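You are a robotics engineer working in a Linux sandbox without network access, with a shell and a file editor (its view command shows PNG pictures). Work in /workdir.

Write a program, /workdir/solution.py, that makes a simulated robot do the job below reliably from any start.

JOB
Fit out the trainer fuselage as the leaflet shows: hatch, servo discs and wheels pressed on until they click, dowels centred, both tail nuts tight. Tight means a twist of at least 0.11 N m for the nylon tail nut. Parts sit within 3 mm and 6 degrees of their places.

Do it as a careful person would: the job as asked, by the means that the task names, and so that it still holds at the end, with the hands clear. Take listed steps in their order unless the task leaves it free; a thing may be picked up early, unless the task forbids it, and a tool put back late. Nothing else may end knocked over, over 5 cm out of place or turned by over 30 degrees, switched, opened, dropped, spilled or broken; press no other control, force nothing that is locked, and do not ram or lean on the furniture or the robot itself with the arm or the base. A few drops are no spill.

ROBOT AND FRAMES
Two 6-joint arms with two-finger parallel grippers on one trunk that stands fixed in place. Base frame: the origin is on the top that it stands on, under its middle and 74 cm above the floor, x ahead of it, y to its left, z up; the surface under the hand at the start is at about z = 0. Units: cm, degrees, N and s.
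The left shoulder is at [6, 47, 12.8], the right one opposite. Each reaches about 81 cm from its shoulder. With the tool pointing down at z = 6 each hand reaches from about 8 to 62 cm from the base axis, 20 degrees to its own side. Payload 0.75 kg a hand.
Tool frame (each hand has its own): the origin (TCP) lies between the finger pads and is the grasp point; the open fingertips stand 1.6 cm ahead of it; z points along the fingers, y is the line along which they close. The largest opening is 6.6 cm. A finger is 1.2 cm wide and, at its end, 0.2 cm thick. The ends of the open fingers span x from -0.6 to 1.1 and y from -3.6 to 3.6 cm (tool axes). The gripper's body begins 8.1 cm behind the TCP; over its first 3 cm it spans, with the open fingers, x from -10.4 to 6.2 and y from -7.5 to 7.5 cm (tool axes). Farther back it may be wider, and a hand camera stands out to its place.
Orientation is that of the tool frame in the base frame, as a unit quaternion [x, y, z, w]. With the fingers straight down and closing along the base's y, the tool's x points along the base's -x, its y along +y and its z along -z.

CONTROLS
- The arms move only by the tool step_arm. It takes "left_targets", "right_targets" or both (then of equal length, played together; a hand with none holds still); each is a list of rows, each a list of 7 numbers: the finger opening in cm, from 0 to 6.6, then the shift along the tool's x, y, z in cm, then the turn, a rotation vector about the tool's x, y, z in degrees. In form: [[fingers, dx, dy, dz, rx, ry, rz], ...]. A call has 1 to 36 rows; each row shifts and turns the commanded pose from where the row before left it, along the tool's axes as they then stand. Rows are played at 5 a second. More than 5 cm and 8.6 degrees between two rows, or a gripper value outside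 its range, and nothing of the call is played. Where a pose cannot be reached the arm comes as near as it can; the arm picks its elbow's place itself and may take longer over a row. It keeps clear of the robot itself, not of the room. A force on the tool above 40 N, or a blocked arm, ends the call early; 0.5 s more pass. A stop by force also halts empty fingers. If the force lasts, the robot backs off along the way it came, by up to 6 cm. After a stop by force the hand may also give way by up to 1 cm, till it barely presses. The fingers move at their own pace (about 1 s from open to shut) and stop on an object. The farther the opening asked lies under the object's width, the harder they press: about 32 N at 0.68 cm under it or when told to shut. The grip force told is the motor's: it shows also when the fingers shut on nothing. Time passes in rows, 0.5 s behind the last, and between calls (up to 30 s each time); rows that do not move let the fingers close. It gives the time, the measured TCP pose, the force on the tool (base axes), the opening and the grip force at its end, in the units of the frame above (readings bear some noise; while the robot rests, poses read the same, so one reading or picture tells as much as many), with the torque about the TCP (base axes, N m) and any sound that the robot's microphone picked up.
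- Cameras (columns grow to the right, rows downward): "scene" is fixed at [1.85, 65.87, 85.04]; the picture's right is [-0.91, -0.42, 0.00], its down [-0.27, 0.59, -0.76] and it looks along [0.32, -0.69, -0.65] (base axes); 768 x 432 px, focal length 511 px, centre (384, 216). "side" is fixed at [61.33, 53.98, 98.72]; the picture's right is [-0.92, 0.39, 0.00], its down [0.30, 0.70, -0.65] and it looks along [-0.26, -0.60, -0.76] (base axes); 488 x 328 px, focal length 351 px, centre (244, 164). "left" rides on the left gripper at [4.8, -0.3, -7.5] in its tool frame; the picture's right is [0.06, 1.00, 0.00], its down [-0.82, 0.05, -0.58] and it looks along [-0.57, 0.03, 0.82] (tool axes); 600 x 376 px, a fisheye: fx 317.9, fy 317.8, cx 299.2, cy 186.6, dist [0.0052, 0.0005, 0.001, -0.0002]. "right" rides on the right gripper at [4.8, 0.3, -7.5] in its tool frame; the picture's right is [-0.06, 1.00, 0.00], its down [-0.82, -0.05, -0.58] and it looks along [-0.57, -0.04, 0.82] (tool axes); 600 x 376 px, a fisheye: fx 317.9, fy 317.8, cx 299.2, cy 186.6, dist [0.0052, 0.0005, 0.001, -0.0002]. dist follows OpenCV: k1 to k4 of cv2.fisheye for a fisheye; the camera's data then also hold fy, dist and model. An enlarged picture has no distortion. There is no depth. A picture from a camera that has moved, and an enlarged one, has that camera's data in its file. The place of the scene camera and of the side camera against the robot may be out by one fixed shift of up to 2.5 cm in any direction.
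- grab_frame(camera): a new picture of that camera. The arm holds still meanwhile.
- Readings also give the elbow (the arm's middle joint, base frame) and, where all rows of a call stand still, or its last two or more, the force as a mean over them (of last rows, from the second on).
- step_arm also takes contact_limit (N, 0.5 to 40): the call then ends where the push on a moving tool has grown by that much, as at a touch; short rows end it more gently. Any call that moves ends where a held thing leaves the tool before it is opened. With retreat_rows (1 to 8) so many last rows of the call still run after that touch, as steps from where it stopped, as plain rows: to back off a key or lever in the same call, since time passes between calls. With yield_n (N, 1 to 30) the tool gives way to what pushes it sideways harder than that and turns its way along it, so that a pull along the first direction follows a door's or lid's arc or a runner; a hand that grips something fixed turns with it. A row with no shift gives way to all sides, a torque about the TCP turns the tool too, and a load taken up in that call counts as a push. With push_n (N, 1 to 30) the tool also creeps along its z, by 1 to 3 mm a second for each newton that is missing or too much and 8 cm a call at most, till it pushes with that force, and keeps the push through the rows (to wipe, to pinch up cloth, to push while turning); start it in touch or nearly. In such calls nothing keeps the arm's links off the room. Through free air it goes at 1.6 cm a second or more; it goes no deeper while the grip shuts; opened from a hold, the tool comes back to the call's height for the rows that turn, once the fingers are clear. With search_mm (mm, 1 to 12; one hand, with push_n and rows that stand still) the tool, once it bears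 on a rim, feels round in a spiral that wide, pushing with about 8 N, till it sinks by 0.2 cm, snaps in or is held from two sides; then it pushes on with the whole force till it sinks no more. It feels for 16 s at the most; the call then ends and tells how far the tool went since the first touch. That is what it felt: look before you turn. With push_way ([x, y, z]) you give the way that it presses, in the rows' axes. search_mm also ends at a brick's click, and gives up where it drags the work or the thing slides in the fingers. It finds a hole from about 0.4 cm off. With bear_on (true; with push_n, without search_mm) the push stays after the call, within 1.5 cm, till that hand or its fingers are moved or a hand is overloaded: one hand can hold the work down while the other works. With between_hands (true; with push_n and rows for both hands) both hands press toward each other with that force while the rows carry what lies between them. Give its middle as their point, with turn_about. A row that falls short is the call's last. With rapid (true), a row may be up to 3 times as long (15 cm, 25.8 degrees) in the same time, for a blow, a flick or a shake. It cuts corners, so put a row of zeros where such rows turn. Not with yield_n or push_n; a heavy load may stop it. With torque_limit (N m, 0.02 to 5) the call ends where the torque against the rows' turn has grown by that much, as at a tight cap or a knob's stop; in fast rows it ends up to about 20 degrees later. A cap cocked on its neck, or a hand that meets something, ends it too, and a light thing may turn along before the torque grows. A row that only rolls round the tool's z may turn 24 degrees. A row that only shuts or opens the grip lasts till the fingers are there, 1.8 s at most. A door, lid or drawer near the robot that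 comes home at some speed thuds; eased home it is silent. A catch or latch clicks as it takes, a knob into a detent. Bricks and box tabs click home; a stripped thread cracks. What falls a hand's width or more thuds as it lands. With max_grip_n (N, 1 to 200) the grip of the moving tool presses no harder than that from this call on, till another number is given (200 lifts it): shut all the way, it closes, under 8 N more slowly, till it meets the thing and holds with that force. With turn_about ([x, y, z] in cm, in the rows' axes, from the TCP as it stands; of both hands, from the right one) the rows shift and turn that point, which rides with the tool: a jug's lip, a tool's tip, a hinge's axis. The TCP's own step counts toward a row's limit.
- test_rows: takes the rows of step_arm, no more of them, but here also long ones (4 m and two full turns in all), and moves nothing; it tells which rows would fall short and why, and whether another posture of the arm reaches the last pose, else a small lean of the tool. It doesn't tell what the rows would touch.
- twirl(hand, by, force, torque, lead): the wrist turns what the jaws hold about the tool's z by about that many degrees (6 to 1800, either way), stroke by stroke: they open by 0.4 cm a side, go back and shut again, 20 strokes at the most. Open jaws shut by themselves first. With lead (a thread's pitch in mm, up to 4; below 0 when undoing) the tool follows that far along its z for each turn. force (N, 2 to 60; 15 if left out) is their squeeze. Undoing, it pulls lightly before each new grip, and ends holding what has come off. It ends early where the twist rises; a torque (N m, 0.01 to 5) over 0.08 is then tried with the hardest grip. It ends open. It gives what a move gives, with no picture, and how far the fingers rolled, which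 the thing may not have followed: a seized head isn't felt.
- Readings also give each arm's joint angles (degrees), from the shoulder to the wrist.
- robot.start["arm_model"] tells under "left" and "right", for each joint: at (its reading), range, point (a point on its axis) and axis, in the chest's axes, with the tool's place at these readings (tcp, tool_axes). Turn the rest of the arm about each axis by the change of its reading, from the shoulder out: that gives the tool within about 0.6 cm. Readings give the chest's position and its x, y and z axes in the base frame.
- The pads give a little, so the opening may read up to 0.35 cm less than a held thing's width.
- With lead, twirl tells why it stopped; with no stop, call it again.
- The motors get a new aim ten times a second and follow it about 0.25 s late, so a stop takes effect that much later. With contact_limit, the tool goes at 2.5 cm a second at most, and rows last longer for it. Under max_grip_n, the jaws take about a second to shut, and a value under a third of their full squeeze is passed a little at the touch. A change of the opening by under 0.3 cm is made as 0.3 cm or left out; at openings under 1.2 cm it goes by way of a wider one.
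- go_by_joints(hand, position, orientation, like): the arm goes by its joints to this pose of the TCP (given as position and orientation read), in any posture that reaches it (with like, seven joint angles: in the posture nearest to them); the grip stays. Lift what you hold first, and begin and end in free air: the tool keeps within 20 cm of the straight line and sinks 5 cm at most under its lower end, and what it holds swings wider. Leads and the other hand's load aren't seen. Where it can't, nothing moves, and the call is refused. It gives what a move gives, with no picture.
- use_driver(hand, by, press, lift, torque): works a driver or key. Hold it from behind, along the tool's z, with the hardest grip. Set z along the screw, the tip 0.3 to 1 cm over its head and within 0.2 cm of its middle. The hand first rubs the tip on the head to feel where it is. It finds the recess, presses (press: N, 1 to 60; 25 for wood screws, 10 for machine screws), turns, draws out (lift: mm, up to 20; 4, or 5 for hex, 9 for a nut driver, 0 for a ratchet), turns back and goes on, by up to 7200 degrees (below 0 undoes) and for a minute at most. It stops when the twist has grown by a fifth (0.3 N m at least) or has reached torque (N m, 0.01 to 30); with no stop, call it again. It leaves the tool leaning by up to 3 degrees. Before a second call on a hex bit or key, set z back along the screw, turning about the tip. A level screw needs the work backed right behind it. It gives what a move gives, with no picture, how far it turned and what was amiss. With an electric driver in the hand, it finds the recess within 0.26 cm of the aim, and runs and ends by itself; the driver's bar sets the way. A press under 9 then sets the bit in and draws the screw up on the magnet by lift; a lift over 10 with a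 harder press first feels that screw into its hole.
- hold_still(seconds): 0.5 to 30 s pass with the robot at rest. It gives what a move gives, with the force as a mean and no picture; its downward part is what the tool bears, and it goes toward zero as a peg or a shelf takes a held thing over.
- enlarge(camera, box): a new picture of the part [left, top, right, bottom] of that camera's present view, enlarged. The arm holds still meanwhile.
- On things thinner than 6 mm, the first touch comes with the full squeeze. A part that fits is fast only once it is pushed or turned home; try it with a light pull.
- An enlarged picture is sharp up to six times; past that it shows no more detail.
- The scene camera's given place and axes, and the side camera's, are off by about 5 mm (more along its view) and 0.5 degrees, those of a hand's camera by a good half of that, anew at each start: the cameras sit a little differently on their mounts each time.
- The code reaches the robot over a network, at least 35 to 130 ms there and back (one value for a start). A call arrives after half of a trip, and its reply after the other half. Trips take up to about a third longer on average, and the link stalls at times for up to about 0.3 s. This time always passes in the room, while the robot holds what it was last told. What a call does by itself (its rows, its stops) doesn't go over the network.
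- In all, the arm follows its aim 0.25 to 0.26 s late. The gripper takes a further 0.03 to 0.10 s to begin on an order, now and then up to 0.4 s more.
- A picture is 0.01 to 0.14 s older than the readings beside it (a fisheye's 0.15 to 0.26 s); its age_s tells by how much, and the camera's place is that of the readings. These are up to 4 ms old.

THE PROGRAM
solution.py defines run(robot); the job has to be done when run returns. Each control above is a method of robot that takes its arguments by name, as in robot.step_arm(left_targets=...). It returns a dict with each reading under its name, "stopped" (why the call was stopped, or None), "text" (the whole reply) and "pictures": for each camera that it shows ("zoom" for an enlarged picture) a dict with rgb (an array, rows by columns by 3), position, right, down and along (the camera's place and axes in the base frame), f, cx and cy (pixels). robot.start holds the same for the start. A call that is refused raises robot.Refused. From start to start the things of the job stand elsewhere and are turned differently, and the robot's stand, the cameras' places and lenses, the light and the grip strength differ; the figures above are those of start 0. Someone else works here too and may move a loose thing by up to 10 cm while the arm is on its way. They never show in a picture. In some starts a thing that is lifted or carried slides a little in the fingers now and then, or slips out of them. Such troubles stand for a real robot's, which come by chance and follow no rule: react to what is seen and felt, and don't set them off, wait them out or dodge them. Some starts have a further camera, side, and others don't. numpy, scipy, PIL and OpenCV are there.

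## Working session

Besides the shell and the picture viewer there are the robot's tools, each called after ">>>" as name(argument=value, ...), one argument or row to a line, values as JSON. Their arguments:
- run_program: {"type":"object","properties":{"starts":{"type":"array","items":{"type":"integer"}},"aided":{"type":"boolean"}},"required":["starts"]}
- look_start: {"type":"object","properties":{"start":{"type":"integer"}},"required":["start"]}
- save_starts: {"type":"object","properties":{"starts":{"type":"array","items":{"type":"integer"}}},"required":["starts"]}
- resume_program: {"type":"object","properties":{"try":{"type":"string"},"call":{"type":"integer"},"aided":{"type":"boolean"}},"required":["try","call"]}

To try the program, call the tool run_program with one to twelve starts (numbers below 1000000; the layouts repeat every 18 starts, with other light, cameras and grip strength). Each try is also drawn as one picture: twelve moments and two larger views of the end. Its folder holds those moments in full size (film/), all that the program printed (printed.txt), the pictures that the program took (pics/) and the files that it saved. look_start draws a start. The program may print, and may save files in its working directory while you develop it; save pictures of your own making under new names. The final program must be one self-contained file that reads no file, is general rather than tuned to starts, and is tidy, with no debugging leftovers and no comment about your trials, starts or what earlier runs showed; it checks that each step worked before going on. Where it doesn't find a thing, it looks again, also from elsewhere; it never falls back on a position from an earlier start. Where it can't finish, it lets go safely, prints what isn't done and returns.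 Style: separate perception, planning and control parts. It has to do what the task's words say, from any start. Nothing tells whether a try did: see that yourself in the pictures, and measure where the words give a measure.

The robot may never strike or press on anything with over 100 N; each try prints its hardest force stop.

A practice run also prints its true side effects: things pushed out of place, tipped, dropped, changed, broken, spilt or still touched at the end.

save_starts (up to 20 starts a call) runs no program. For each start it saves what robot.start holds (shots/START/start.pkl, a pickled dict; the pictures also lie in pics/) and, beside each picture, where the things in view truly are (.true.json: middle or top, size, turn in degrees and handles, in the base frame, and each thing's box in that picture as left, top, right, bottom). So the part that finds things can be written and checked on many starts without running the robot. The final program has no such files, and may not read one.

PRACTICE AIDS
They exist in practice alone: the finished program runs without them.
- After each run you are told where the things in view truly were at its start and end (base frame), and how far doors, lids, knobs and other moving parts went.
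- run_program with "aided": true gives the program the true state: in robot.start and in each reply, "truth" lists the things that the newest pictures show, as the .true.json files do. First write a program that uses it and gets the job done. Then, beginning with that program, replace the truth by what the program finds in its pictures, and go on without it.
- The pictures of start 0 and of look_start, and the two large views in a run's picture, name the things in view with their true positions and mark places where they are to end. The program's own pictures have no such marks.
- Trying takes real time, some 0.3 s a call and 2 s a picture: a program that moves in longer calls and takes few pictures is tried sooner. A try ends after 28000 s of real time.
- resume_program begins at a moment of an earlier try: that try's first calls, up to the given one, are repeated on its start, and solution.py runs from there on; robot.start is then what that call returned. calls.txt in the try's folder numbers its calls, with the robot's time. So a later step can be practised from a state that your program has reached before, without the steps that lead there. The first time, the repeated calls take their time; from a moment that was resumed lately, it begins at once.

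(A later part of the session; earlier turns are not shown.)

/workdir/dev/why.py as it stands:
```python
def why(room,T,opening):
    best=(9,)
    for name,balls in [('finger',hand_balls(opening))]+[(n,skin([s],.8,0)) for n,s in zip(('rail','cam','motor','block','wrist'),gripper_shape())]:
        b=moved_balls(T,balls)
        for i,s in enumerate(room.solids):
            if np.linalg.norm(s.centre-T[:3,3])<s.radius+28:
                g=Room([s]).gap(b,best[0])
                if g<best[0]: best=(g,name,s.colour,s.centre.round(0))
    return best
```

```bash
cd /workdir && cat dev/trace.py dev/state.py dev/show.py dev/pr.py; python dev/pr.py 025_start11 | cut -c1-200 | head -150
```

```text
# ---------------------------------------------------------------- development trace
import pickle, time, traceback
np.set_printoptions(precision=2, suppress=True, linewidth=220)
LOG = []
def _wrap(cls, name, after):
    inner = getattr(cls, name)
    def outer(self, *a, **k):
        r = inner(self, *a, **k)
        after(self, r, *a, **k)
        return r
    setattr(cls, name, outer)
def _caller(n=3):
    return "/".join(f.name for f in traceback.extract_stack()[-n - 6:-2] if f.name not in ("outer", "<lambda>", "_caller", "<module>"))
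_hand_play = Hand.play
def _play(h, poses, **k):
    try: _hand_play(h, poses, **k)
    finally:
        LOG.append(dict(kind="play", by=_caller(), side=h.side, n=len(poses), options=k, joints=h.joints, aim=h.arm.solve(poses[-1] if poses else h.command), ways=h.ways.copy(),
                    tool=h.tool, fingers=h.fingers, reply={a: b for a, b in h.reply.items() if a != "pictures"}))
Hand.play = _play
def _homed(h, r, goal, way, before, *a, **k):
    LOG.append(dict(kind="homed", miss=h.miss(pose(-before * way) @ goal, (0.3, 0, 1.6)), t=h.reply["t"]))
_wrap(Hand, "creep", _homed)
_sight_init = Sight.__init__
def _init(self, cal, side, data, opening):
    _sight_init(self, cal, side, data, opening)
    self.number = sum(l["kind"] == "sight" for l in LOG)
    LOG.append(dict(kind="sight", by=_caller(), side=side, number=self.number, data={**data, "rgb": cv2.imencode(".png", data["rgb"])[1]}, opening=opening,
                    state=cal.state.copy(), covariance=cal.covariance.copy(), camera=self.camera, truth=list(TRUTH)))
Sight.__init__ = _init
_fit = fit
def fit(pictures, solids, guess, covariance, others=(), count=450):
    r = _fit(pictures, solids, guess, covariance, others, count)
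    by = _caller()
    if "candidates" not in by and "notice" not in by:
        name = next((k.name for k in [FUSELAGE, *KIT] if k.solids is solids), "fingers")
        LOG.append(dict(kind="fit", by=by, name=name, guess=guess, prior=covariance, pose=r.pose, covariance=r.covariance, quality=r.quality, count=r.count,
                        surprise=r.surprise, sight=sum(l["kind"] == "sight" for l in LOG) - 1))
    return r
_print = print
def print(*a):
    LOG.append(dict(kind="print", text=" ".join(str(np.round(x, 2)) if isinstance(x, float) else str(x) for x in a)))
    if any(w in LOG[-1]["text"] for w in ("TROUBLE", "FAILED", "NOT ", "Traceback", "Error", "real", "strokes", "done", "Done", "dragged")): _print(LOG[-1]["text"][:900])
import io, base64, zlib
CALLS = [0]
class Counted:
    def __init__(self, robot): self.robot, self.start, self.Refused = robot, robot.start, robot.Refused
    def __getattr__(self, name):
        def call(**k):
            CALLS[0] += 1
            r = getattr(self.robot, name)(**k)
            if name not in ("step_arm", "enlarge", "go_by_joints"):
                LOG.append(dict(kind="call", name=name, args=k, reply={a: b for a, b in r.items() if a != "pictures"}))
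            if r.get("truth"): TRUTH[:] = r["truth"]
            return r
        return call
TRUTH = []
def _shared():
    return {**{k.name: k for k in KIT}, **{"seat " + s.name: s for s in SEATS}}
def checkpoint(job, name):
    out = io.BytesIO(); p = pickle.Pickler(out); ids = {id(v): k for k, v in _shared().items()}; ids[id(job.robot)] = "robot"
    p.persistent_id = lambda o: ids.get(id(o)) or ("class " + o.__name__ if isinstance(o, type) and globals().get(o.__name__) is o and o.__module__ == __name__ else None)
    replies = {h: h.reply for h in job.hands.values()}
    for h in replies: h.reply = {a: b for a, b in h.reply.items() if a != "pictures"}
    p.dump(job)
    LOG.append(dict(kind="checkpoint", name=name, call=CALLS[0], data=zlib.compress(out.getvalue())))
def restore(robot, data=None):
    u = pickle.Unpickler(io.BytesIO(zlib.decompress(data or base64.b64decode(CHECKPOINT)))); shared = {**_shared(), "robot": robot}
    u.persistent_load = lambda k: globals()[k[6:]] if k.startswith("class ") else shared[k]
    return u.load()
_fit_part = Job.fit_part
def _checked(job, seat):
    checkpoint(job, seat.name)
    return _fit_part(job, seat)
Job.fit_part = _checked
_run = run
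def run(robot):
    began = time.time()
    import threading, ctypes
    me, done = threading.get_ident(), threading.Event()
    def watchdog():
        last, since = None, time.time()
        while not done.wait(5):
            if CALLS[0] != last: last, since = CALLS[0], time.time()
            if time.time() - began > globals().get("TIME_LIMIT", 900) or time.time() - since > 300:
                ctypes.pythonapi.PyThreadState_SetAsyncExc(ctypes.c_ulong(me), ctypes.py_object(TimeoutError))
    threading.Thread(target=watchdog, daemon=True).start()
    CALLS[0] = globals().get("FIRST_CALL", 0)
    try:
        globals().get("experiment", _run)(Counted(robot))
    except Exception:
        print(traceback.format_exc()[-700:])
    done.set()
    print("real", round(time.time() - began), "cpu", round(time.process_time()))
    pickle.dump(LOG, open("log.pkl", "wb"))
exec(open('/workdir/dev/show.py').read().split("if __name__")[0])
exec(open('/workdir/dev/why.py').read())
import io,zlib
def job_at(L,name,which=-1):
    c=[l for l in L if l['kind']=='checkpoint' and l['name']==name][which]
    u=pickle.Unpickler(io.BytesIO(zlib.decompress(c['data']))); shared={**{k.name:k for k in KIT},**{'seat '+s.name:s for s in SEATS},'robot':None}
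    u.persistent_load=lambda k: globals()[k[6:]] if k.startswith('class ') else shared[k]
    return u.load()
def tilt(T): return np.degrees(np.arccos(-T[2,2]))
exec(open('/workdir/dev/common.py').read())
KN={k.name:k for k in [FUSELAGE,*KIT]}
def load(r):
    d=sorted(glob.glob(f'/workdir/runs/{r}*'))[0]; return pickle.load(open(d+'/log.pkl','rb'))
def pic(L,n):
    s=[l for l in L if l['kind']=='sight'][n]; return Picture({**s['data'],'rgb':cv2.imdecode(s['data']['rgb'],1)})
def overlay(L,n,gamma=0.8):
    p=pic(L,n); s=[l for l in L if l['kind']=='sight'][n]; img=(255*(p.rgb/255.)**gamma).astype(np.uint8)
    for l in L:
        if l['kind']=='fit' and l['sight']==n:
            sol=KN[l['name']].solids if l['name'] in KN else finger_shape(s['opening'])
            img=draw(p,placed(sol,l['pose']),img=img,count=300,col=(255,0,255) if l['name']!='fuselage' else (0,255,0))
    img=np.ascontiguousarray(img[::-1,::-1]); cv2.putText(img,str(n),(5,20),0,.7,(255,255,0),2); return img
def text(L,a=0,b=9999):
    for i,l in enumerate(L):
        if not a<=i<b: continue
        by='/'.join(l.get('by','').split('/')[-3:])
        if l['kind']=='play':
            r=l['reply']; s=l['side']; T=l['tool']
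            print(i,f"t{r['t']} {s[0]} {by} n{l['n']}",l['options'] or '','tip',apply(T,[.3,0,1.6]),'lag',l['joints']-l['aim'],''.join('-+'[int(w>0)] for w in l['ways']),'F',np.array(r[s+'_force']),f"o{r[s+'_gripper_width']}",r['stopped'] or '',r.get('heard') or '')
        elif l['kind']=='fit':
            d=inverse(l['guess'])@l['pose']; c=KN[l['name']].centre if l['name'] in KN and l['name']!='fuselage' else inverse(l['guess'])[:3,:]@[0,0,12,1]
            print(i,f"  fit s{l['sight']} {l['name']} q{l['quality']:.2f} n{l['count']} s{l['surprise']:.1f} d",apply(d,c)-c,np.degrees(turn_vector(d)))
        elif l['kind']=='checkpoint': print(i,'==',l['name'],'call',l['call'])
        elif l['kind']=='call': print(i,l['name'],l['args'],l['reply']['text'][:l['reply']['text'].find('t: ')][:400],l['reply'].get('heard'))
        elif l['kind']=='homed': print(i,'  homed',l['miss'])
        elif l['kind']=='print': print(i,'>>',l['text'][:200])
if __name__=='__main__':
    L=load(sys.argv[1])
    if len(sys.argv)>2 and sys.argv[2]=='p': 
        ns=list(map(int,sys.argv[3:])); sheet([overlay(L,n) for n in ns],'/workdir/v/a.png',3 if len(ns)!=4 else 2,1 if len(ns)<=6 else .8,rot=False)
    else: text(L,*map(int,sys.argv[2:]))
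import sys,glob,pickle,re
for d in sorted(glob.glob(f'/workdir/runs/{sys.argv[1]}*')):
    try: L=pickle.load(open(d+'/log.pkl','rb'))
    except Exception as e: print(d,e); continue
    print('=====',d.split('/')[-1]); n=-1; t=0
    for i,l in enumerate(L):
        if l['kind']=='sight': n+=1
        if l['kind']=='play': t=l['reply']['t']
        if l['kind']=='print' and re.search(sys.argv[2] if len(sys.argv)>2 else '',l['text']): print(f'{i} s{n} t{t:.0f}',re.sub(r' +',' ',l['text'])[:220])
===== 025_start11
51 s11 t100 tank grip miss [-0.07 0.24 -0.21] width -0.11 tilt 29.19 left 29.8
70 s14 t111 spot try 0 miss [-0.02 0.2 0.07]
71 s14 t111 spot short 0.07 
77 s15 t119 spot seen 0.89 short 0.03 aside 0.23 angle 0.32
88 s16 t134 tank grip miss [-0.23 0.08 0.03] width -0.11 tilt 14.86 left 29.9
107 s19 t140 tank try 0 miss [-0.01 0.02 -0.06]
114 s20 t147 tank short 0.03 
120 s21 t150 tank seen 0.81 short 0.0 aside 0.1 angle 0.54
131 s22 t161 hatch grip miss [ 0.04 -0.08 -0.06] width 0.09 tilt 15.16 left 29.6
154 s26 t168 hatch try 0 miss [ 0.02 0.01 -0.03]
156 s26 t178 press 10 [ 0.09 -0. 0.21] 
158 s26 t181 press 18 [ 0.06 -0. 0.18] 
160 s26 t184 press 26 [0.13 0. 0.05] snap
162 s26 t185 hatch short 0.09 snap
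168 s27 t188 hatch seen 0.9 short 0.07 aside 0.11 angle 1.27
181 s28 t209 battery pack grip miss [-0.04 -0.01 -0.06] width -0.07 tilt 22.04 right 30.0
200 s31 t217 battery pack try 0 miss [-0.02 -0.03 0.03]
204 s31 t225 wiggled [-0.1 -0.11 -0.29]
214 s32 t225 battery pack try 1 miss [-0.08 -0.05 -0.06]
222 s33 t234 battery pack short 0.19 
228 s34 t237 battery pack seen 0.87 short -0.17 aside 0.07 angle 2.51
239 s35 t247 receiver grip miss [-0.08 -0.09 -0.16] width -0.11 tilt 7.58 right 30.4
258 s38 t253 receiver try 0 miss [-0.02 -0.05 0.02]
262 s38 t262 wiggled [-0.12 -0.12 -0.74]
267 s39 t262 receiver short 0.07 
273 s40 t266 receiver seen 0.83 short 0.08 aside 0.04 angle 0.55
285 s41 t278 servo grip miss [ 0.05 -0.07 -0.03] width -0.11 tilt 7.64 right 30.0
304 s44 t285 servo 1 try 0 miss [ 0.06 0.02 -0.04]
308 s44 t293 wiggled [-0.1 0. -0.64]
315 s45 t297 servo 1 short 0.08 
321 s46 t300 servo 1 seen 0.9 short 0.01 aside 0.08 angle 0.44
332 s47 t315 servo grip miss [ 0.12 0.13 -0.06] width -0.11 tilt 0.39 right 30.0
351 s50 t322 servo 2 try 0 miss [ 0.05 0.02 -0.17]
359 s51 t331 servo 2 short -0.02 
365 s52 t334 servo 2 seen 0.92 short -0.07 aside 0.06 angle 0.15
376 s53 t345 servo grip miss [ 0. 0.1 -0.15] width -0.11 tilt 7.56 right 30.1
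393 s56 t352 servo 3 try 0 miss [-0.01 -0.02 -0.16]
400 s57 t360 servo 3 short 0.11 
406 s58 t364 servo 3 seen 0.92 short -0.06 aside 0.03 angle 0.74
417 s59 t376 servo disc grip miss [-0.15 -0.15 -0.06] width -0.17 tilt 0.34 right 30.3
444 s63 t390 servo disc 1 try 0 miss [-0. -0. -0.13]
446 s63 t400 press 10 [-0.06 -0.03 0.19] 
448 s63 t403 press 18 [-0.07 0.01 0.1 ] snap
450 s63 t404 servo disc 1 short 0.11 snap
456 s64 t407 servo disc 1 seen 0.74 short 0.0 aside 0.13 angle 5.85
467 s65 t418 servo disc grip miss [-0.08 -0.02 0.13] width -0.17 tilt 0.42 right 30.1
486 s68 t427 servo disc 2 try 0 miss [ 0.07 0.05 -0.1 ]
488 s68 t435 press 10 [-0.03 0. 0.16] 
490 s68 t437 press 18 [-0.01 0.03 0.05] snap
492 s68 t439 servo disc 2 short 0.06 snap
498 s69 t441 servo disc 2 seen 0.84 short 0.01 aside 0.02 angle 1.83
509 s70 t456 servo disc grip miss [-0.06 -0.14 0.09] width -0.17 tilt 0.61 right 30.4
528 s73 t462 servo disc 3 try 0 miss [-0.04 -0.03 -0.16]
530 s73 t469 press 10 [-0.05 -0.04 0.23] 
532 s73 t472 press 18 [-0.07 -0.03 0.12] snap
534 s73 t473 servo disc 3 short 0.14 snap
540 s74 t476 servo disc 3 seen 0.72 short 0.02 aside 0.13 angle 6.55
551 s75 t491 dowel grip miss [-0.02 -0.02 -0.18] width -0.17 tilt 20.2 right 29.6
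578 s79 t496 front dowel try 0 miss [-0.01 -0.17 0.03]
613 s83 t511 front dowel try 0 miss [ 0.03 -0.12 -0.21]
617 s83 t526 wiggled [ 0.09 -0.41 -0.26]
624 s84 t531 stuck 1.69 0.19 1.67
638 s87 t531 front dowel TROUBLE it is not in the hand as it was at [-18.27 15.75 1.79] from [-18.27 15.75 1.79]
662 s90 t542 spot try 0 miss [0.14 0.12 0.71]
663 s90 t542 spot short 0.71 
681 s92 t569 dowel grip miss [ 0.02 -0.01 -0.05] width -0.15 tilt 20.03 right 30.2
700 s95 t573 front dowel try 0 miss [-0.02 -0.15 -0.03]
727 s98 t584 front dowel try 0 miss [ 0. -0.17 -0.15]
735 s99 t597 stuck 1.78 0.28 1.74
749 s102 t597 front dowel TROUBLE it is not in the hand as it was at [-15.33 16.29 1.83] from [-15.33 16.29 1.83]
765 s104 t607 spot try 0 miss [0.02 0.1 0.4 ]
766 s104 t607 spot short 0.4 
782 s106 t630 dowel grip miss [-0. 0.01 -0.02] width -0.14 tilt 20.22 right 29.9
801 s109 t635 front dowel try 0 miss [ 0.03 -0.12 -0.01]
805 s109 t643 wiggled [-0.2 -1.26 0.22]
839 s113 t650 front dowel try 0 miss [ 0.08 0.17 -0.15]
847 s114 t666 stuck 1.76 0.26 1.67
861 s117 t666 front dowel TROUBLE it is not in the hand as it was at [-15.65 16.53 1.82] from [-15.65 16.53 1.82]
876 s119 t676 spot try 0 miss [-0.02 -0.21 -0.07]
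877 s119 t676 spot short -0.07 
893 s121 t699 dowel grip miss [ 0.02 -0.06 -0.06] width -0.15 tilt 20.31 right 29.7
920 s125 t703 front dowel try 0 miss [ 0. -0.15 0. ]
928 s126 t716 stuck 9.48 7.98 9.46
930 s126 t716 front dowel TROUBLE stopped (right hand): the arm was blocked; the commanded pose is now the measured one at [-15.67 16.39 1.82] from [-15.67 16.39 1.82]
951 s129 t722 spot try 0 miss [-0.03 -0.12 -0.11]
952 s129 t722 spot short -0.11 
968 s131 t748 dowel grip miss [-0.04 -0.04 -0.1 ] width -0.15 tilt 20.19 right 29.8
987 s134 t752 front dowel try 0 miss [-0.06 -0.12 0.03]
1022 s138 t763 front dowel try 0 miss [ 0.02 0.03 -0.08]
1026 s138 t778 wiggled [ 0.06 -0.28 -0.11]
1036 s139 t778 front dowel try 1 miss [ 0.12 0.19 -0.09]
1044 s140 t788 stuck 1.72 0.22 1.7
1065 s144 t788 front dowel short 0.8 
1071 s145 t796 front dowel seen 0.61 short 2.07 aside 0.64 angle 9.86
1072 s145 t796 front dowel NOT SEATED
1083 s146 t813 dowel grip miss [ 0.02 -0.04 -0.07] width -0.15 tilt 22.67 left 30.5
1085 s146 t815 front dowel TROUBLE it slipped out of the fingers at [-13.38 2.66 14.38] from [-13.49 2.69 11.62]
1101 s148 t841 dowel grip miss [ 0.03 -0.06 -0.02] width -0.15 tilt 20.15 right 30.3
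1136 s153 t846 front dowel try 0 miss [-0.04 -0.14 -0.02]
1140 s153 t861 wiggled [ 0.06 -0.18 -0.34]
1166 s156 t861 front dowel try 1 miss [0.21 0.12 0.08]
1170 s156 t876 wiggled [ 0.3 -0.11 -0.09]
1196 s159 t876 front dowel try 2 miss [0.2 0.08 0.02]
1200 s159 t892 wiggled [ 0.3 -0.03 -0.2 ]
1226 s162 t892 front dowel try 3 miss [0.25 0. 0.15]
1230 s162 t908 wiggled [ 0.37 -0.04 -0.07]
1256 s165 t908 front dowel try 4 miss [0.26 0.11 0.1 ]
1260 s165 t924 wiggled [ 0.31 -0.07 -0.09]
1286 s168 t924 front dowel try 5 miss [0.2 0.13 0.09]
1290 s168 t940 wiggled [ 0.34 0.06 -0.03]
1314 s171 t940 front dowel TROUBLE out of reach at [-19.26 15.67 1.88] from [-19.26 15.67 1.88]
1328 s173 t958 spot try 0 miss [-0.06 0.11 -0.15]
1329 s173 t958 spot short -0.15 
1337 s174 t970 front dowel FAILED no grip reaches both the part and its place
1348 s175 t982 dowel grip miss [-0.22 -0.27 -0.09] width -0.14 tilt 0.27 right 29.7
1374 s179 t993 rear dowel try 0 miss [-0.03 -0.03 0.02]
1378 s179 t1005 wiggled [ 0.16 -0.06 -0.28]
1396 s181 t1005 rear dowel try 1 miss [ 0.05 -0.03 -0. ]
1400 s181 t1017 wiggled [ 0.19 -0.05 -0.22]
1410 s182 t1017 rear dowel try 2 miss [-0.02 -0.23 0.01]
1429 s184 t1029 rear dowel try 0 miss [ 0.09 -0.03 -0.07]
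1433 s184 t1037 wiggled [ 0.14 -0.04 -0.32]
1443 s185 t1037 rear dowel try 1 miss [ 0.03 0. -0.07]
1447 s185 t1045 wiggled [ 0.1 -0.06 -0.26]
1457 s186 t1045 rear dowel try 2 miss [ 0.03 -0.02 -0.05]
1461 s186 t1054 wiggled [ 0.09 -0.03 -0.23]
1487 s189 t1054 rear dowel try 3 miss [ 0.13 0.18 -0.42]
1491 s189 t1070 wiggled [ 0.16 -0.09 -0.47]
1517 s192 t1070 rear dowel try 4 miss [0.22 0.47 0.07]
1518 s192 t1070 rear dowel TROUBLE it slipped out of the fingers at [-37.04 1.56 13.12] from [-19.27 15.75 1.79]
1608 s210 t1196 rear dowel FAILED it was not found
1620 s211 t1213 wheel grip miss [ 0.09 -0.05 -0.03] width -0.31 tilt 0.43 left 29.9
1654 s216 t1224 right wheel try 0 miss [ 0.07 -0.11 -0.07]
1658 s216 t1239 wiggled [-0.14 0.8 -0.07]
1664 s217 t1241 right wheel short 1.08 
1668 s217 t1245 shove from [ 0.02 -1.24 0.09] 4.48
1670 s217 t1246 shoved 1.45 1.08 [ 0.01 -0.08 -0.03] 
1672 s217 t1249 press 10 [-0.03 0.01 0.02] 
1674 s217 t1252 press 18 [-0.04 0.05 0.06] 
1676 s217 t1254 right wheel TROUBLE stopped in row 9 (left hand): the arm was blocked; the commanded pose is now the measured one at [ -9.59 -10.75 3.91] from [12.26 14.83 2.72]
1690 s219 t1273 wheel grip miss [-0.07 0.04 -0.09] width -0.33 tilt 1.6 left 30.2
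1724 s224 t1286 right wheel try 0 miss [ 0.03 -0.13 0.11]
1728 s224 t1301 wiggled [-0.07 -0.12 0.7 ]
1746 s226 t1301 right wheel try 1 miss [ 0.1 -0.14 0.05]
1750 s226 t1313 wiggled [ 0.16 -0.12 0.64]
1768 s228 t1313 right wheel try 2 miss [ 0.09 -0.06 -0.04]
1772 s228 t1326 wiggled [-0.05 0.24 -0.18]
1790 s230 t1326 right wheel try 3 miss [ 0.09 -0.06 0.01]
1794 s230 t1338 wiggled [-0. 0.2 -0.14]
```

```bash
cd /workdir && python dev/show.py 025_start11 545 665 | cut -c1-220; python dev/show.py 025_start11 p 79 82 83 84 85 87
```

```text
545   homed [0.08 0.03 0.19]
546   homed [ 0.13 -0.04  0.16]
547   homed [-0.07 -0.02 -0.  ]
548   homed [-0.03  0.07 -0.09]
549   homed [ 0.02  0.03 -0.05]
550 t490.9 r carry_out/take/set_fingers n1  tip [-18.9   20.73   1.12] lag [ 0.27  0.42  0.34  0.17 -0.29 -0.  ] -++--+ F [0.2 1.1 1.3] o0.43  
551 >> dowel grip miss [-0.02 -0.02 -0.18] width -0.17 tilt 20.2 right 29.6
552 t492.5 r carry_out/slide/follow n5  tip [-18.92  20.72   4.6 ] lag [0.28 1.66 0.88 0.09 0.07 0.07] ---++- F [ 0.5 -1.6 -3.9] o0.43  
554   fit s76 dowel q0.80 n115 s2.1 d [ 0.01 -0.21 -0.1 ] [-1.22 -0.74  0.2 ]
555   fit s76 dowel q0.81 n118 s1.0 d [ 0.01 -0.31 -0.17] [-1.65  0.69  0.19]
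556 t495.9 r go/travel/follow n12  tip [-13.41  16.78  11.64] lag [0.33 0.53 0.9  0.04 0.34 0.22] -+-+-- F [-3.  -7.6 -0.9] o0.43  
558   fit s77 dowel q0.73 n115 s0.8 d [0.   0.08 0.03] [ 0.47  0.63 -0.04]
559   fit s77 dowel q0.71 n117 s0.4 d [0.01 0.14 0.08] [ 0.72  0.07 -0.03]
560   fit s77 fuselage q0.66 n103 s3.1 d [ 0.02 -0.07 -0.18] [-0.09  0.28 -0.11]
561   homed [ 0.15 -0.14  0.1 ]
562   homed [ 0.15 -0.12  0.11]
563   homed [ 0.   -0.1  -0.11]
565   fit s78 dowel q0.75 n117 s1.0 d [0.01 0.12 0.06] [0.15 0.75 0.13]
566   fit s78 dowel q0.74 n116 s0.5 d [0.01 0.19 0.1 ] [0.4  0.52 0.12]
567   fit s78 fuselage q0.63 n121 s2.8 d [-0.   -0.07  0.06] [-0.19  0.07 -0.08]
568   homed [-0.04  0.03 -0.1 ]
569   homed [ 0.29 -0.08 -0.  ]
570   homed [-0.04 -0.24  0.04]
571   homed [ 0.06  0.03 -0.02]
573   fit s79 dowel q0.75 n116 s0.7 d [0.   0.09 0.05] [ 0.1  -0.14  0.03]
574   fit s79 dowel q0.75 n118 s0.3 d [0.01 0.12 0.07] [0.21 0.36 0.05]
575   fit s79 fuselage q0.65 n125 s1.2 d [-0.04 -0.01  0.  ] [-0.02 -0.02 -0.07]
576   homed [-0.01  0.04  0.06]
577   homed [-0.02 -0.02  0.02]
578 >> front dowel try 0 miss [-0.01 -0.17  0.03]
579   homed [ 0.01 -0.05  0.  ]
581   fit s80 dowel q0.75 n114 s1.0 d [0.   0.11 0.06] [-1.36  0.45 -0.17]
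582   fit s80 dowel q0.75 n115 s0.7 d [ 0.   -0.03  0.06] [-3.07  0.68 -0.14]
583   fit s80 fuselage q0.63 n144 s2.0 d [ 0.02 -0.03  0.04] [-0.16 -0.    0.  ]
584 t506.4 r insert/stroke/follow n5  tip [-13.37  12.6   11.53] lag [ 0.34  0.72  0.64 -0.04  0.28  0.37] -+-++- F [-3.5 -7.6 -1. ] o0.48  
585 t507.9 r insert/stroke/follow n5  tip [-13.42  10.98  11.52] lag [ 0.28  0.68  0.73 -0.1   0.23  0.35] -+-++- F [-4.1 -8.2 -2. ] o0.48  
586 t509.5 r insert/stroke/follow n5  tip [-13.44   9.35  11.54] lag [ 0.29  0.69  0.7  -0.15  0.29  0.36] -+-++- F [-4.5 -8.5 -1.9] o0.48  
587 t510.7 r insert/stroke/follow n3  tip [-13.41   8.75  11.56] lag [ 0.39  0.67  0.7  -0.19  0.34  0.46] -+-++- F [-5.1 -8.8 -2.2] o0.48  
588   homed [ 0.02 -0.04  0.02]
589   homed [-0.05  0.04  0.02]
590   homed [-0.06 -0.14 -0.05]
592   fit s81 dowel q0.61 n114 s0.5 d [-0.03  0.04 -0.04] [-0.31  0.47 -0.31]
593   fit s81 dowel q0.70 n103 s0.8 d [-0.04 -0.36 -0.14] [ 0.06  0.47 -0.28]
594   fit s81 fuselage q0.76 n285 s1.7 d [-0.02  0.03  0.06] [-0.07 -0.08  0.01]
595   homed [ 0.01 -0.14 -0.17]
596   homed [-0.01 -0.09 -0.19]
597   homed [-0.07  0.15 -0.17]
598   homed [ 0.02  0.14 -0.14]
600   fit s82 dowel q0.72 n104 s0.2 d [-0.   -0.01 -0.02] [ 0.13  0.31 -0.05]
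601   fit s82 dowel q0.72 n104 s0.1 d [-0.   -0.02 -0.03] [ 0.07  0.01 -0.04]
602   fit s82 fuselage q0.74 n272 s2.4 d [ 0.04 -0.01  0.  ] [-0.06 -0.2  -0.04]
603   homed [ 0.01 -0.09 -0.05]
604   homed [-0.06 -0.35  0.11]
605   homed [-0.05 -0.03  0.13]
606   homed [-0.05 -0.02  0.07]
608   fit s83 dowel q0.68 n108 s1.5 d [ 0.02 -0.15 -0.02] [-1.33  0.04  0.25]
609   fit s83 dowel q0.70 n105 s0.7 d [ 0.02 -0.23 -0.08] [-1.63  0.33  0.27]
610   fit s83 fuselage q0.76 n277 s1.7 d [-0.05 -0.02 -0.01] [-0.02  0.09 -0.  ]
611   homed [ 0.01  0.22 -0.06]
612   homed [ 0.01  0.03 -0.12]
613 >> front dowel try 0 miss [ 0.03 -0.12 -0.21]
614   homed [ 0.07  0.32 -0.14]
615 t525.6 r enter/wiggle/push n11  tip [-13.41   7.18  11.58] lag [2.29 1.61 0.77 1.37 0.44 0.13] ------ F [-5.3  3.8 -0.5] o0.48  
616   homed [ 0.05  0.29 -0.15]
617 >> wiggled [ 0.09 -0.41 -0.26]
619   fit s84 dowel q0.64 n102 s1.1 d [-0.04 -0.03  0.13] [-2.15  0.3  -0.47]
620   fit s84 dowel q0.64 n102 s0.6 d [-0.04 -0.09  0.14] [-3.1   0.19 -0.45]
621   fit s84 fuselage q0.77 n318 s3.5 d [ 0.06  0.11 -0.02] [ 0.11 -0.    0.16]
622 t528.2 r insert/stroke/follow n5  tip [-13.3    7.14  11.54] lag [1.8  0.35 1.87 0.51 1.5  0.76] -+-++- F [-17.6 -19.7  -2.3] o0.48  
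623 t531.0 r insert/wiggle/push n11  tip [-13.38   7.09  11.52] lag [2.38 1.85 0.55 1.5  0.78 0.35] ------ F [-3.9  7.4  1.6] o0.48  
624 >> stuck 1.69 0.19 1.67
626   fit s85 dowel q0.63 n102 s0.8 d [-0.05  0.04  0.16] [-1.67 -0.15 -0.56]
627   fit s85 dowel q0.63 n101 s0.4 d [-0.05 -0.    0.17] [-2.4  -0.29 -0.54]
628   fit s85 fuselage q0.77 n302 s0.7 d [-0.01  0.02 -0.  ] [-0.01  0.04  0.  ]
629   homed [ 0.11  2.01 -0.41]
631   fit s86 dowel q0.51 n110 s3.0 d [-0.17  0.46  0.29] [-1.88 -0.32 -1.75]
632   fit s86 dowel q0.54 n120 s1.2 d [-0.17  0.54  0.31] [-0.99  0.79 -1.79]
633   fit s86 fuselage q0.74 n297 s4.3 d [-0.06 -0.18 -0.03] [ 0.    0.11 -0.12]
634   homed [ 0.12  2.02 -0.43]
636   fit s87 dowel q0.42 n131 s2.9 d [-0.11  0.44  0.17] [-0.78 -0.72 -1.7 ]
637   fit s87 dowel q0.45 n143 s1.9 d [-0.1   0.69  0.2 ] [-0.09  0.34 -1.68]
638 >> front dowel TROUBLE it is not in the hand as it was at [-18.27  15.75   1.79] from [-18.27  15.75   1.79]
639 t538.7 r put_back/slide/follow n22  tip [-13.12  16.3   11.32] lag [-0.09  1.99  0.15 -0.01 -0.08 -0.22] +-+--+ F [4.5 9.3 1.7] o0.48  
640 t542.1 r go/travel/follow n12  tip [-18.65  20.52   4.01] lag [ 0.42  1.68 -0.03  0.09  0.03 -0.23] --++-+ F [ 1.3  4.5 -0.6] o0.48  
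642   fit s88 dowel q0.71 n174 s4.5 d [0.16 0.64 0.33] [-1.47  0.13  2.04]
643   fit s88 dowel q0.69 n184 s1.8 d [0.16 0.76 0.39] [-1.39 -0.39  2.01]
644   fit s88 fuselage q0.73 n66 s3.5 d [-0.   -0.15  0.  ] [ 0.35  0.09 -0.03]
645   homed [0.16 0.31 0.08]
646   homed [0.27 0.23 0.07]
647   homed [ 0.09  0.24 -0.03]
649   fit s89 dowel q0.79 n195 s2.0 d [0.01 0.29 0.09] [-0.43  0.04  0.02]
650   fit s89 dowel q0.79 n194 s0.7 d [0.01 0.31 0.11] [-0.27  0.04  0.02]
651   fit s89 fuselage q0.58 n50 s1.1 d [-0.    0.   -0.05] [ 0.04  0.02 -0.  ]
652   homed [0.05 0.48 0.41]
653   homed [ 0.02  0.27 -0.42]
654   homed [ 0.08  0.12 -0.09]
655   homed [0.03 0.05 0.08]
657   fit s90 dowel q0.84 n199 s1.1 d [0.   0.16 0.03] [-0.5  -0.19  0.07]
658   fit s90 dowel q0.84 n199 s0.3 d [0.   0.16 0.03] [-0.45 -0.31  0.08]
659   fit s90 fuselage q0.56 n49 s0.5 d [-0.   -0.02 -0.01] [-0.03  0.05  0.03]
660   homed [0.04 0.18 0.46]
661   homed [0.16 0.12 0.84]
662 >> spot try 0 miss [0.14 0.12 0.71]
663 >> spot short 0.71 
664 t551.8 r insert/let_go/set_fingers n1  tip [-18.57  19.79   1.89] lag [ 0.67 -1.15 -0.08  0.31  0.81  0.17] -++--+ F [-0.1 -0.9  0. ] o1.27  
```

View /workdir/v/a.png

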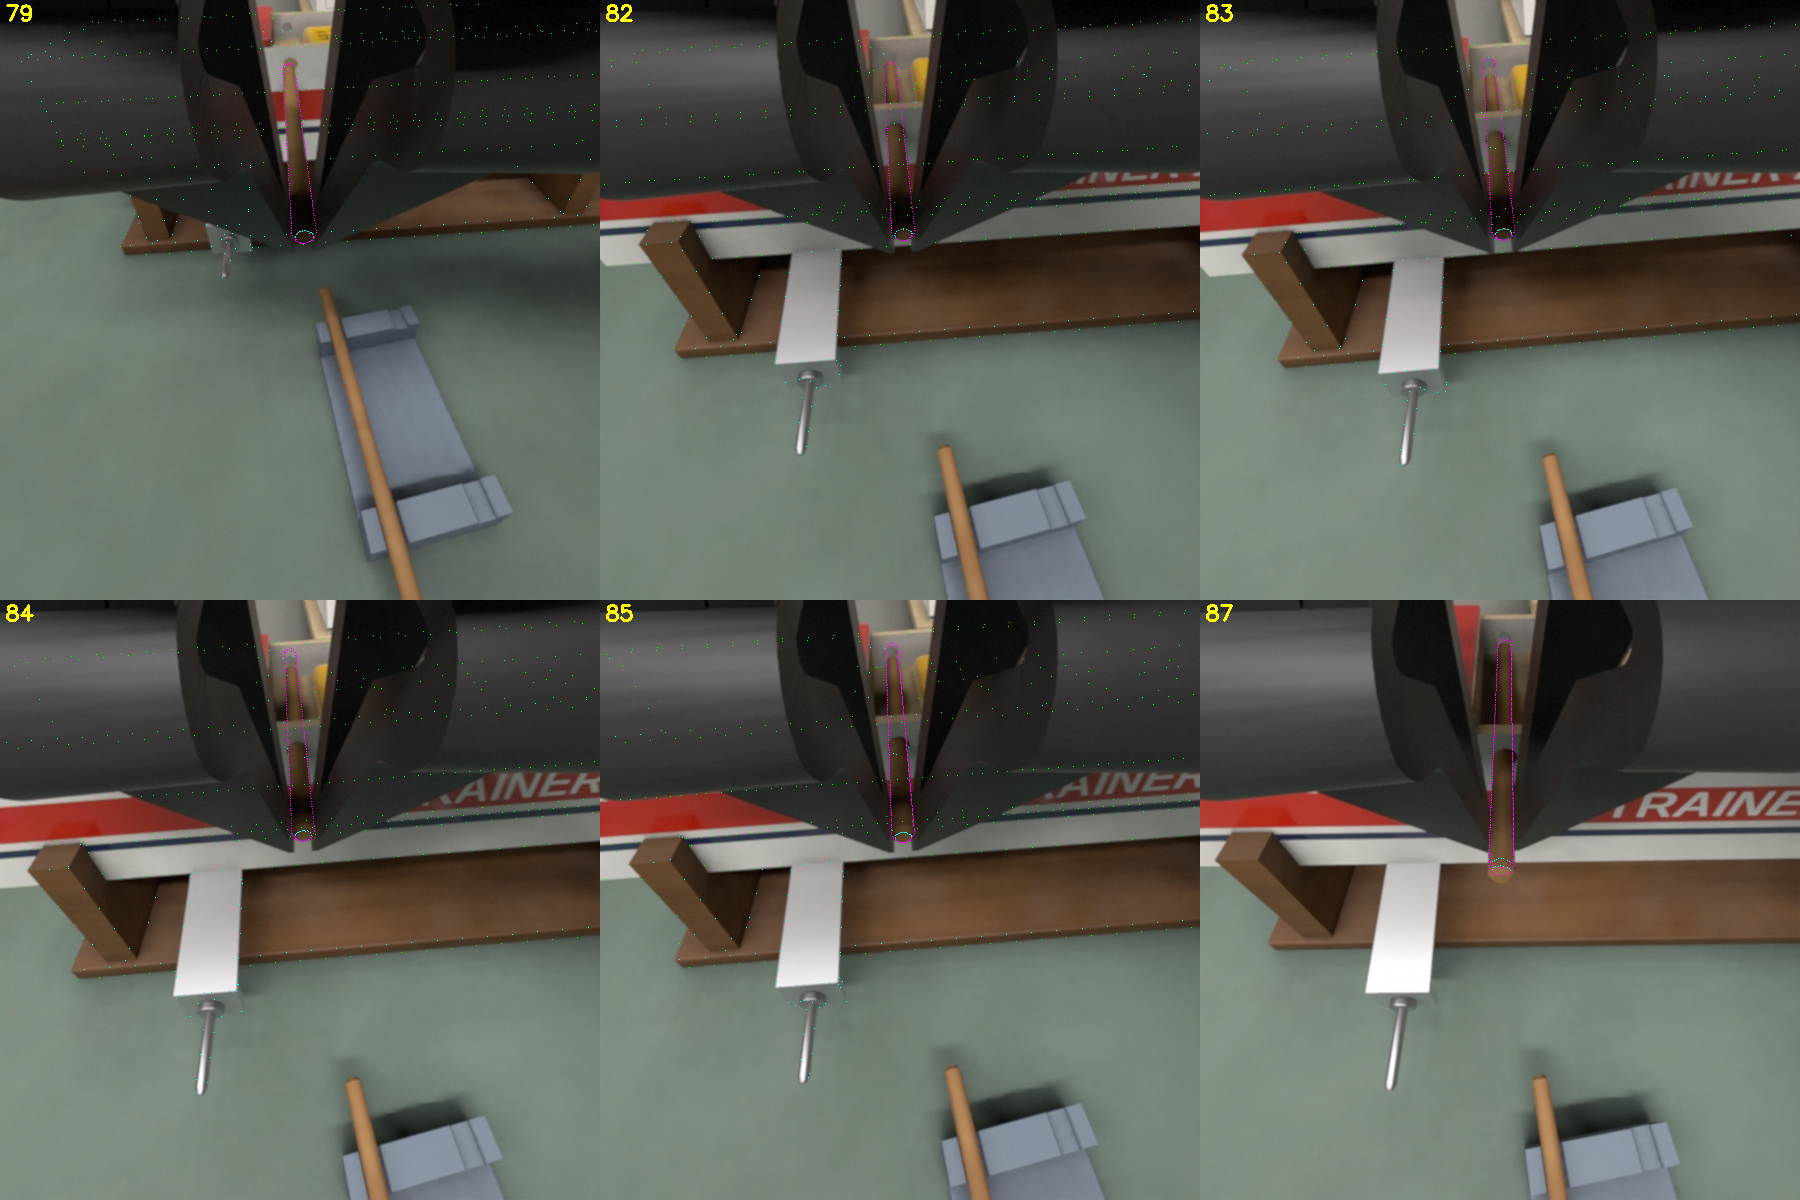

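```bash
cd /workdir && python dev/pr.py 025_start5 | cut -c1-170 | sed -n 18,50p; python dev/pr.py 025_start7 | cut -c1-170 | sed -n 18,60p; python dev/pr.py 025_start12 | cut -c1-170 | sed -n 28,60p
```

```text
197 s28 t198 hatch try 0 miss [-0.04 0.1 -0.11]
199 s28 t205 press 10 [-0.01 0.07 0.18] 
201 s28 t208 press 18 [0.03 0.07 0.05] snap
203 s28 t209 hatch short 0.05 snap
209 s29 t212 hatch seen 0.9 short 0.05 aside 0.04 angle 0.22
222 s30 t233 battery pack grip miss [-0.04 -0.11 -0.02] width -0.09 tilt 22.28 right 32.8
241 s33 t240 battery pack try 0 miss [-0.02 -0.07 -0.27]
249 s34 t250 stuck 1.17 -0.05 0.25
251 s34 t251 battery pack short 0.25 
257 s35 t254 battery pack seen 0.92 short -0.11 aside 0.07 angle 2.7
268 s36 t263 receiver grip miss [-0.12 -0.06 -0.15] width -0.11 tilt 7.72 right 32.9
286 s39 t269 receiver try 0 miss [ 0.01 -0.07 -0.03]
294 s40 t276 receiver short 0.07 
300 s41 t278 receiver seen 0.88 short 0.1 aside 0.08 angle 1.08
311 s42 t289 servo grip miss [-0.14 -0.09 -0.16] width -0.11 tilt 0.23 right 33.0
330 s45 t297 servo 1 try 0 miss [ 0.02 0.01 -0.06]
338 s46 t305 servo 1 short 0.22 
344 s47 t307 servo 1 seen 0.87 short 0.02 aside 0.03 angle 0.91
355 s48 t320 servo grip miss [-0.06 0.16 -0.1 ] width -0.11 tilt 7.74 right 32.6
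372 s51 t326 servo 2 try 0 miss [-0.02 0.02 -0.16]
379 s52 t335 servo 2 short 0.1 
385 s53 t337 servo 2 seen 0.88 short 0.06 aside 0.07 angle 1.82
397 s54 t354 servo grip miss [-0.02 -0.04 -0.03] width -0.11 tilt 15.0 right 32.8
414 s57 t361 servo 3 try 0 miss [ 0.04 -0.03 -0.1 ]
422 s58 t369 servo 3 short 0.08 
428 s59 t372 servo 3 seen 0.93 short 0.0 aside 0.07 angle 0.78
439 s60 t383 servo disc grip miss [-0.06 -0.01 0.2 ] width -0.19 tilt 0.76 right 33.0
465 s64 t396 servo disc 1 try 0 miss [-0.06 -0.02 0.09]
467 s64 t406 press 10 [-0.04 -0.04 0.46] 
469 s64 t409 press 18 [ 0.05 -0.04 -0.11] 
471 s64 t412 press 26 [ 0.05 -0.03 -0.13] 
479 s65 t413 servo disc 1 TROUBLE it is not in the hand as it was at [-46.69 11.06 0.18] from [-46.69 11.06 0.18]
481 s65 t420 TROUBLE in putting back it slipped out of the fingers
208 s33 t225 battery pack try 0 miss [0.12 0.02 0.03]
212 s33 t237 wiggled [-0.13 -0.12 -0.65]
219 s34 t242 stuck 1.16 -0.05 0.26
222 s34 t246 stuck 0.26 -0.05 0.24
223 s34 t246 battery pack short 0.24 
229 s35 t249 battery pack seen 0.87 short -0.1 aside 0.05 angle 3.13
240 s36 t259 receiver grip miss [-0.23 0.08 -0.27] width -0.14 tilt 7.39 right 33.3
257 s39 t266 receiver try 0 miss [ 0.01 -0.01 -0.02]
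261 s39 t274 wiggled [-0.07 -0.05 -0.7 ]
266 s40 t274 receiver short 0.1 
272 s41 t278 receiver seen 0.87 short 0.08 aside 0.05 angle 1.31
284 s42 t290 servo grip miss [-0.04 -0.09 -0.02] width -0.11 tilt 7.54 right 32.8
302 s45 t297 servo 1 try 0 miss [-0.05 -0.02 -0.05]
310 s46 t305 servo 1 short -0.01 
316 s47 t308 servo 1 seen 0.89 short 0.0 aside 0.05 angle 0.47
327 s48 t322 servo grip miss [-0.06 0.18 -0.16] width -0.11 tilt 7.78 right 33.1
332 s49 t327 servo 2 TROUBLE it slipped out of the fingers at [-35.73 15.35 11.41] from [-39.58 21.16 2.07]
383 s55 t368 servo 2 TROUBLE it is not where it was at [-39.22 18.57 2.01] from [-39.22 18.57 2.01]
486 s69 t458 servo 2 TROUBLE it is not where it was at [-39.22 18.61 2.01] from [-39.22 18.61 2.01]
589 s83 t548 servo 2 TROUBLE it is not where it was at [-39.22 18.65 2. ] from [-39.22 18.65 2. ]
637 s89 t585 servo 2 TROUBLE it is not where it was at [-39.2 18.62 2.02] from [-39.2 18.62 2.02]
685 s95 t621 servo 2 TROUBLE it is not where it was at [-39.25 18.59 2.04] from [-39.25 18.59 2.04]
822 s114 t743 servo grip miss [-0.1 -0.02 -0.05] width -0.11 tilt 8.01 right 33.0
838 s117 t751 servo 2 try 0 miss [-0.02 -0.04 -0.22]
845 s118 t759 servo 2 short 0.1 
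851 s119 t763 servo 2 seen 0.94 short -0.04 aside 0.03 angle 0.27
892 s124 t793 servo 3 TROUBLE it is not where it was at [-39.26 18.6 2.01] from [-39.26 18.6 2.01]
1015 s142 t901 servo 3 FAILED it was not found
1027 s143 t919 servo disc grip miss [0.03 0.01 0.14] width -0.18 tilt 0.61 right 33.5
1044 s146 t930 servo disc 1 try 0 miss [-0. -0.02 -0.13]
1046 s146 t937 press 10 [ 0.01 -0.08 0.17] 
1048 s146 t940 press 18 [-0.01 -0.03 0.05] snap
1050 s146 t941 servo disc 1 short 0.09 snap
1056 s147 t944 servo disc 1 seen 0.87 short -0.01 aside 0.02 angle 1.77
1067 s148 t956 servo disc grip miss [-0.12 -0.01 -0. ] width -0.18 tilt 7.46 right 32.8
1092 s152 t965 servo disc 2 try 0 miss [ 0.01 -0.02 -0.15]
1094 s152 t976 press 10 [ 0.01 -0.04 0.2 ] 
1096 s152 t979 press 18 [-0.07 -0.02 0.1 ] snap
1098 s152 t980 servo disc 2 short 0.11 snap
1104 s153 t982 servo disc 2 seen 0.85 short 0.01 aside 0.08 angle 0.71
1115 s154 t994 servo disc grip miss [ 0.03 0.03 -0.07] width -0.18 tilt 14.71 right 33.3
1120 s155 t995 servo disc 3 TROUBLE it is not in the hand as it was at [-34.49 8.67 0.51] from [-34.49 8.67 0.51]
1135 s157 t997 spot try 0 miss [-0.01 0.01 -0.05]
290 s42 t281 servo grip miss [-0.07 -0.11 -0.04] width -0.12 tilt 0.22 right 33.0
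307 s45 t288 servo 2 try 0 miss [-0.04 -0.07 -0.08]
314 s46 t296 servo 2 short 0.06 
320 s47 t298 servo 2 seen 0.9 short -0.02 aside 0.06 angle 0.28
332 s48 t312 servo grip miss [ 0.05 0.14 -0.15] width -0.12 tilt 14.99 right 33.1
351 s51 t326 servo 3 try 0 miss [-0.05 0. -0.1 ]
359 s52 t334 servo 3 short 0.13 
365 s53 t337 servo 3 seen 0.92 short 0.06 aside 0.05 angle 1.07
376 s54 t351 servo disc grip miss [-0.18 -0.17 0.06] width -0.17 tilt 0.05 right 33.1
407 s59 t359 servo disc 1 try 0 miss [ 0.07 -0.04 -0.08]
409 s59 t372 press 10 [ 0.07 -0.01 0.3 ] 
411 s59 t375 press 18 [ 0.05 -0.01 0.18] snap
413 s59 t376 servo disc 1 short 0.2 snap
419 s60 t379 servo disc 1 seen 0.86 short 0.05 aside 0.02 angle 2.16
430 s61 t396 servo disc grip miss [-0.02 -0.09 0.02] width -0.2 tilt 7.42 right 32.9
463 s66 t402 servo disc 2 try 0 miss [ 0.06 -0.05 0.17]
465 s66 t415 press 10 [ 0.08 -0.05 0.56] 
467 s66 t418 press 18 [ 0.17 -0.07 0.28] 
469 s66 t421 press 26 [ 0.17 0.01 -0.08] 
496 s69 t422 servo disc 2 try 1 miss [0.17 0.19 0.47]
498 s69 t436 press 10 [0.17 0.19 0.86] 
500 s69 t439 press 18 [0.17 0.19 0.84] 
502 s69 t442 press 26 [0.12 0.17 0.8 ] 
529 s72 t443 servo disc 2 try 2 miss [0.16 0.11 0.54]
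531 s72 t456 press 10 [0.18 0.11 0.92] 
533 s72 t459 press 18 [0.17 0.1 0.9 ] 
535 s72 t462 press 26 [0.16 0.1 0.89] 
562 s75 t463 servo disc 2 try 3 miss [0.19 0.09 0.56]
564 s75 t477 press 10 [0.18 0.09 0.95] 
566 s75 t479 press 18 [0.17 0.09 0.93] 
568 s75 t482 press 26 [0.17 0.09 0.92] 
595 s78 t483 servo disc 2 try 4 miss [ 0.14 -0.13 0.62]
597 s78 t497 press 10 [ 0.15 -0.15 0.98] 
```

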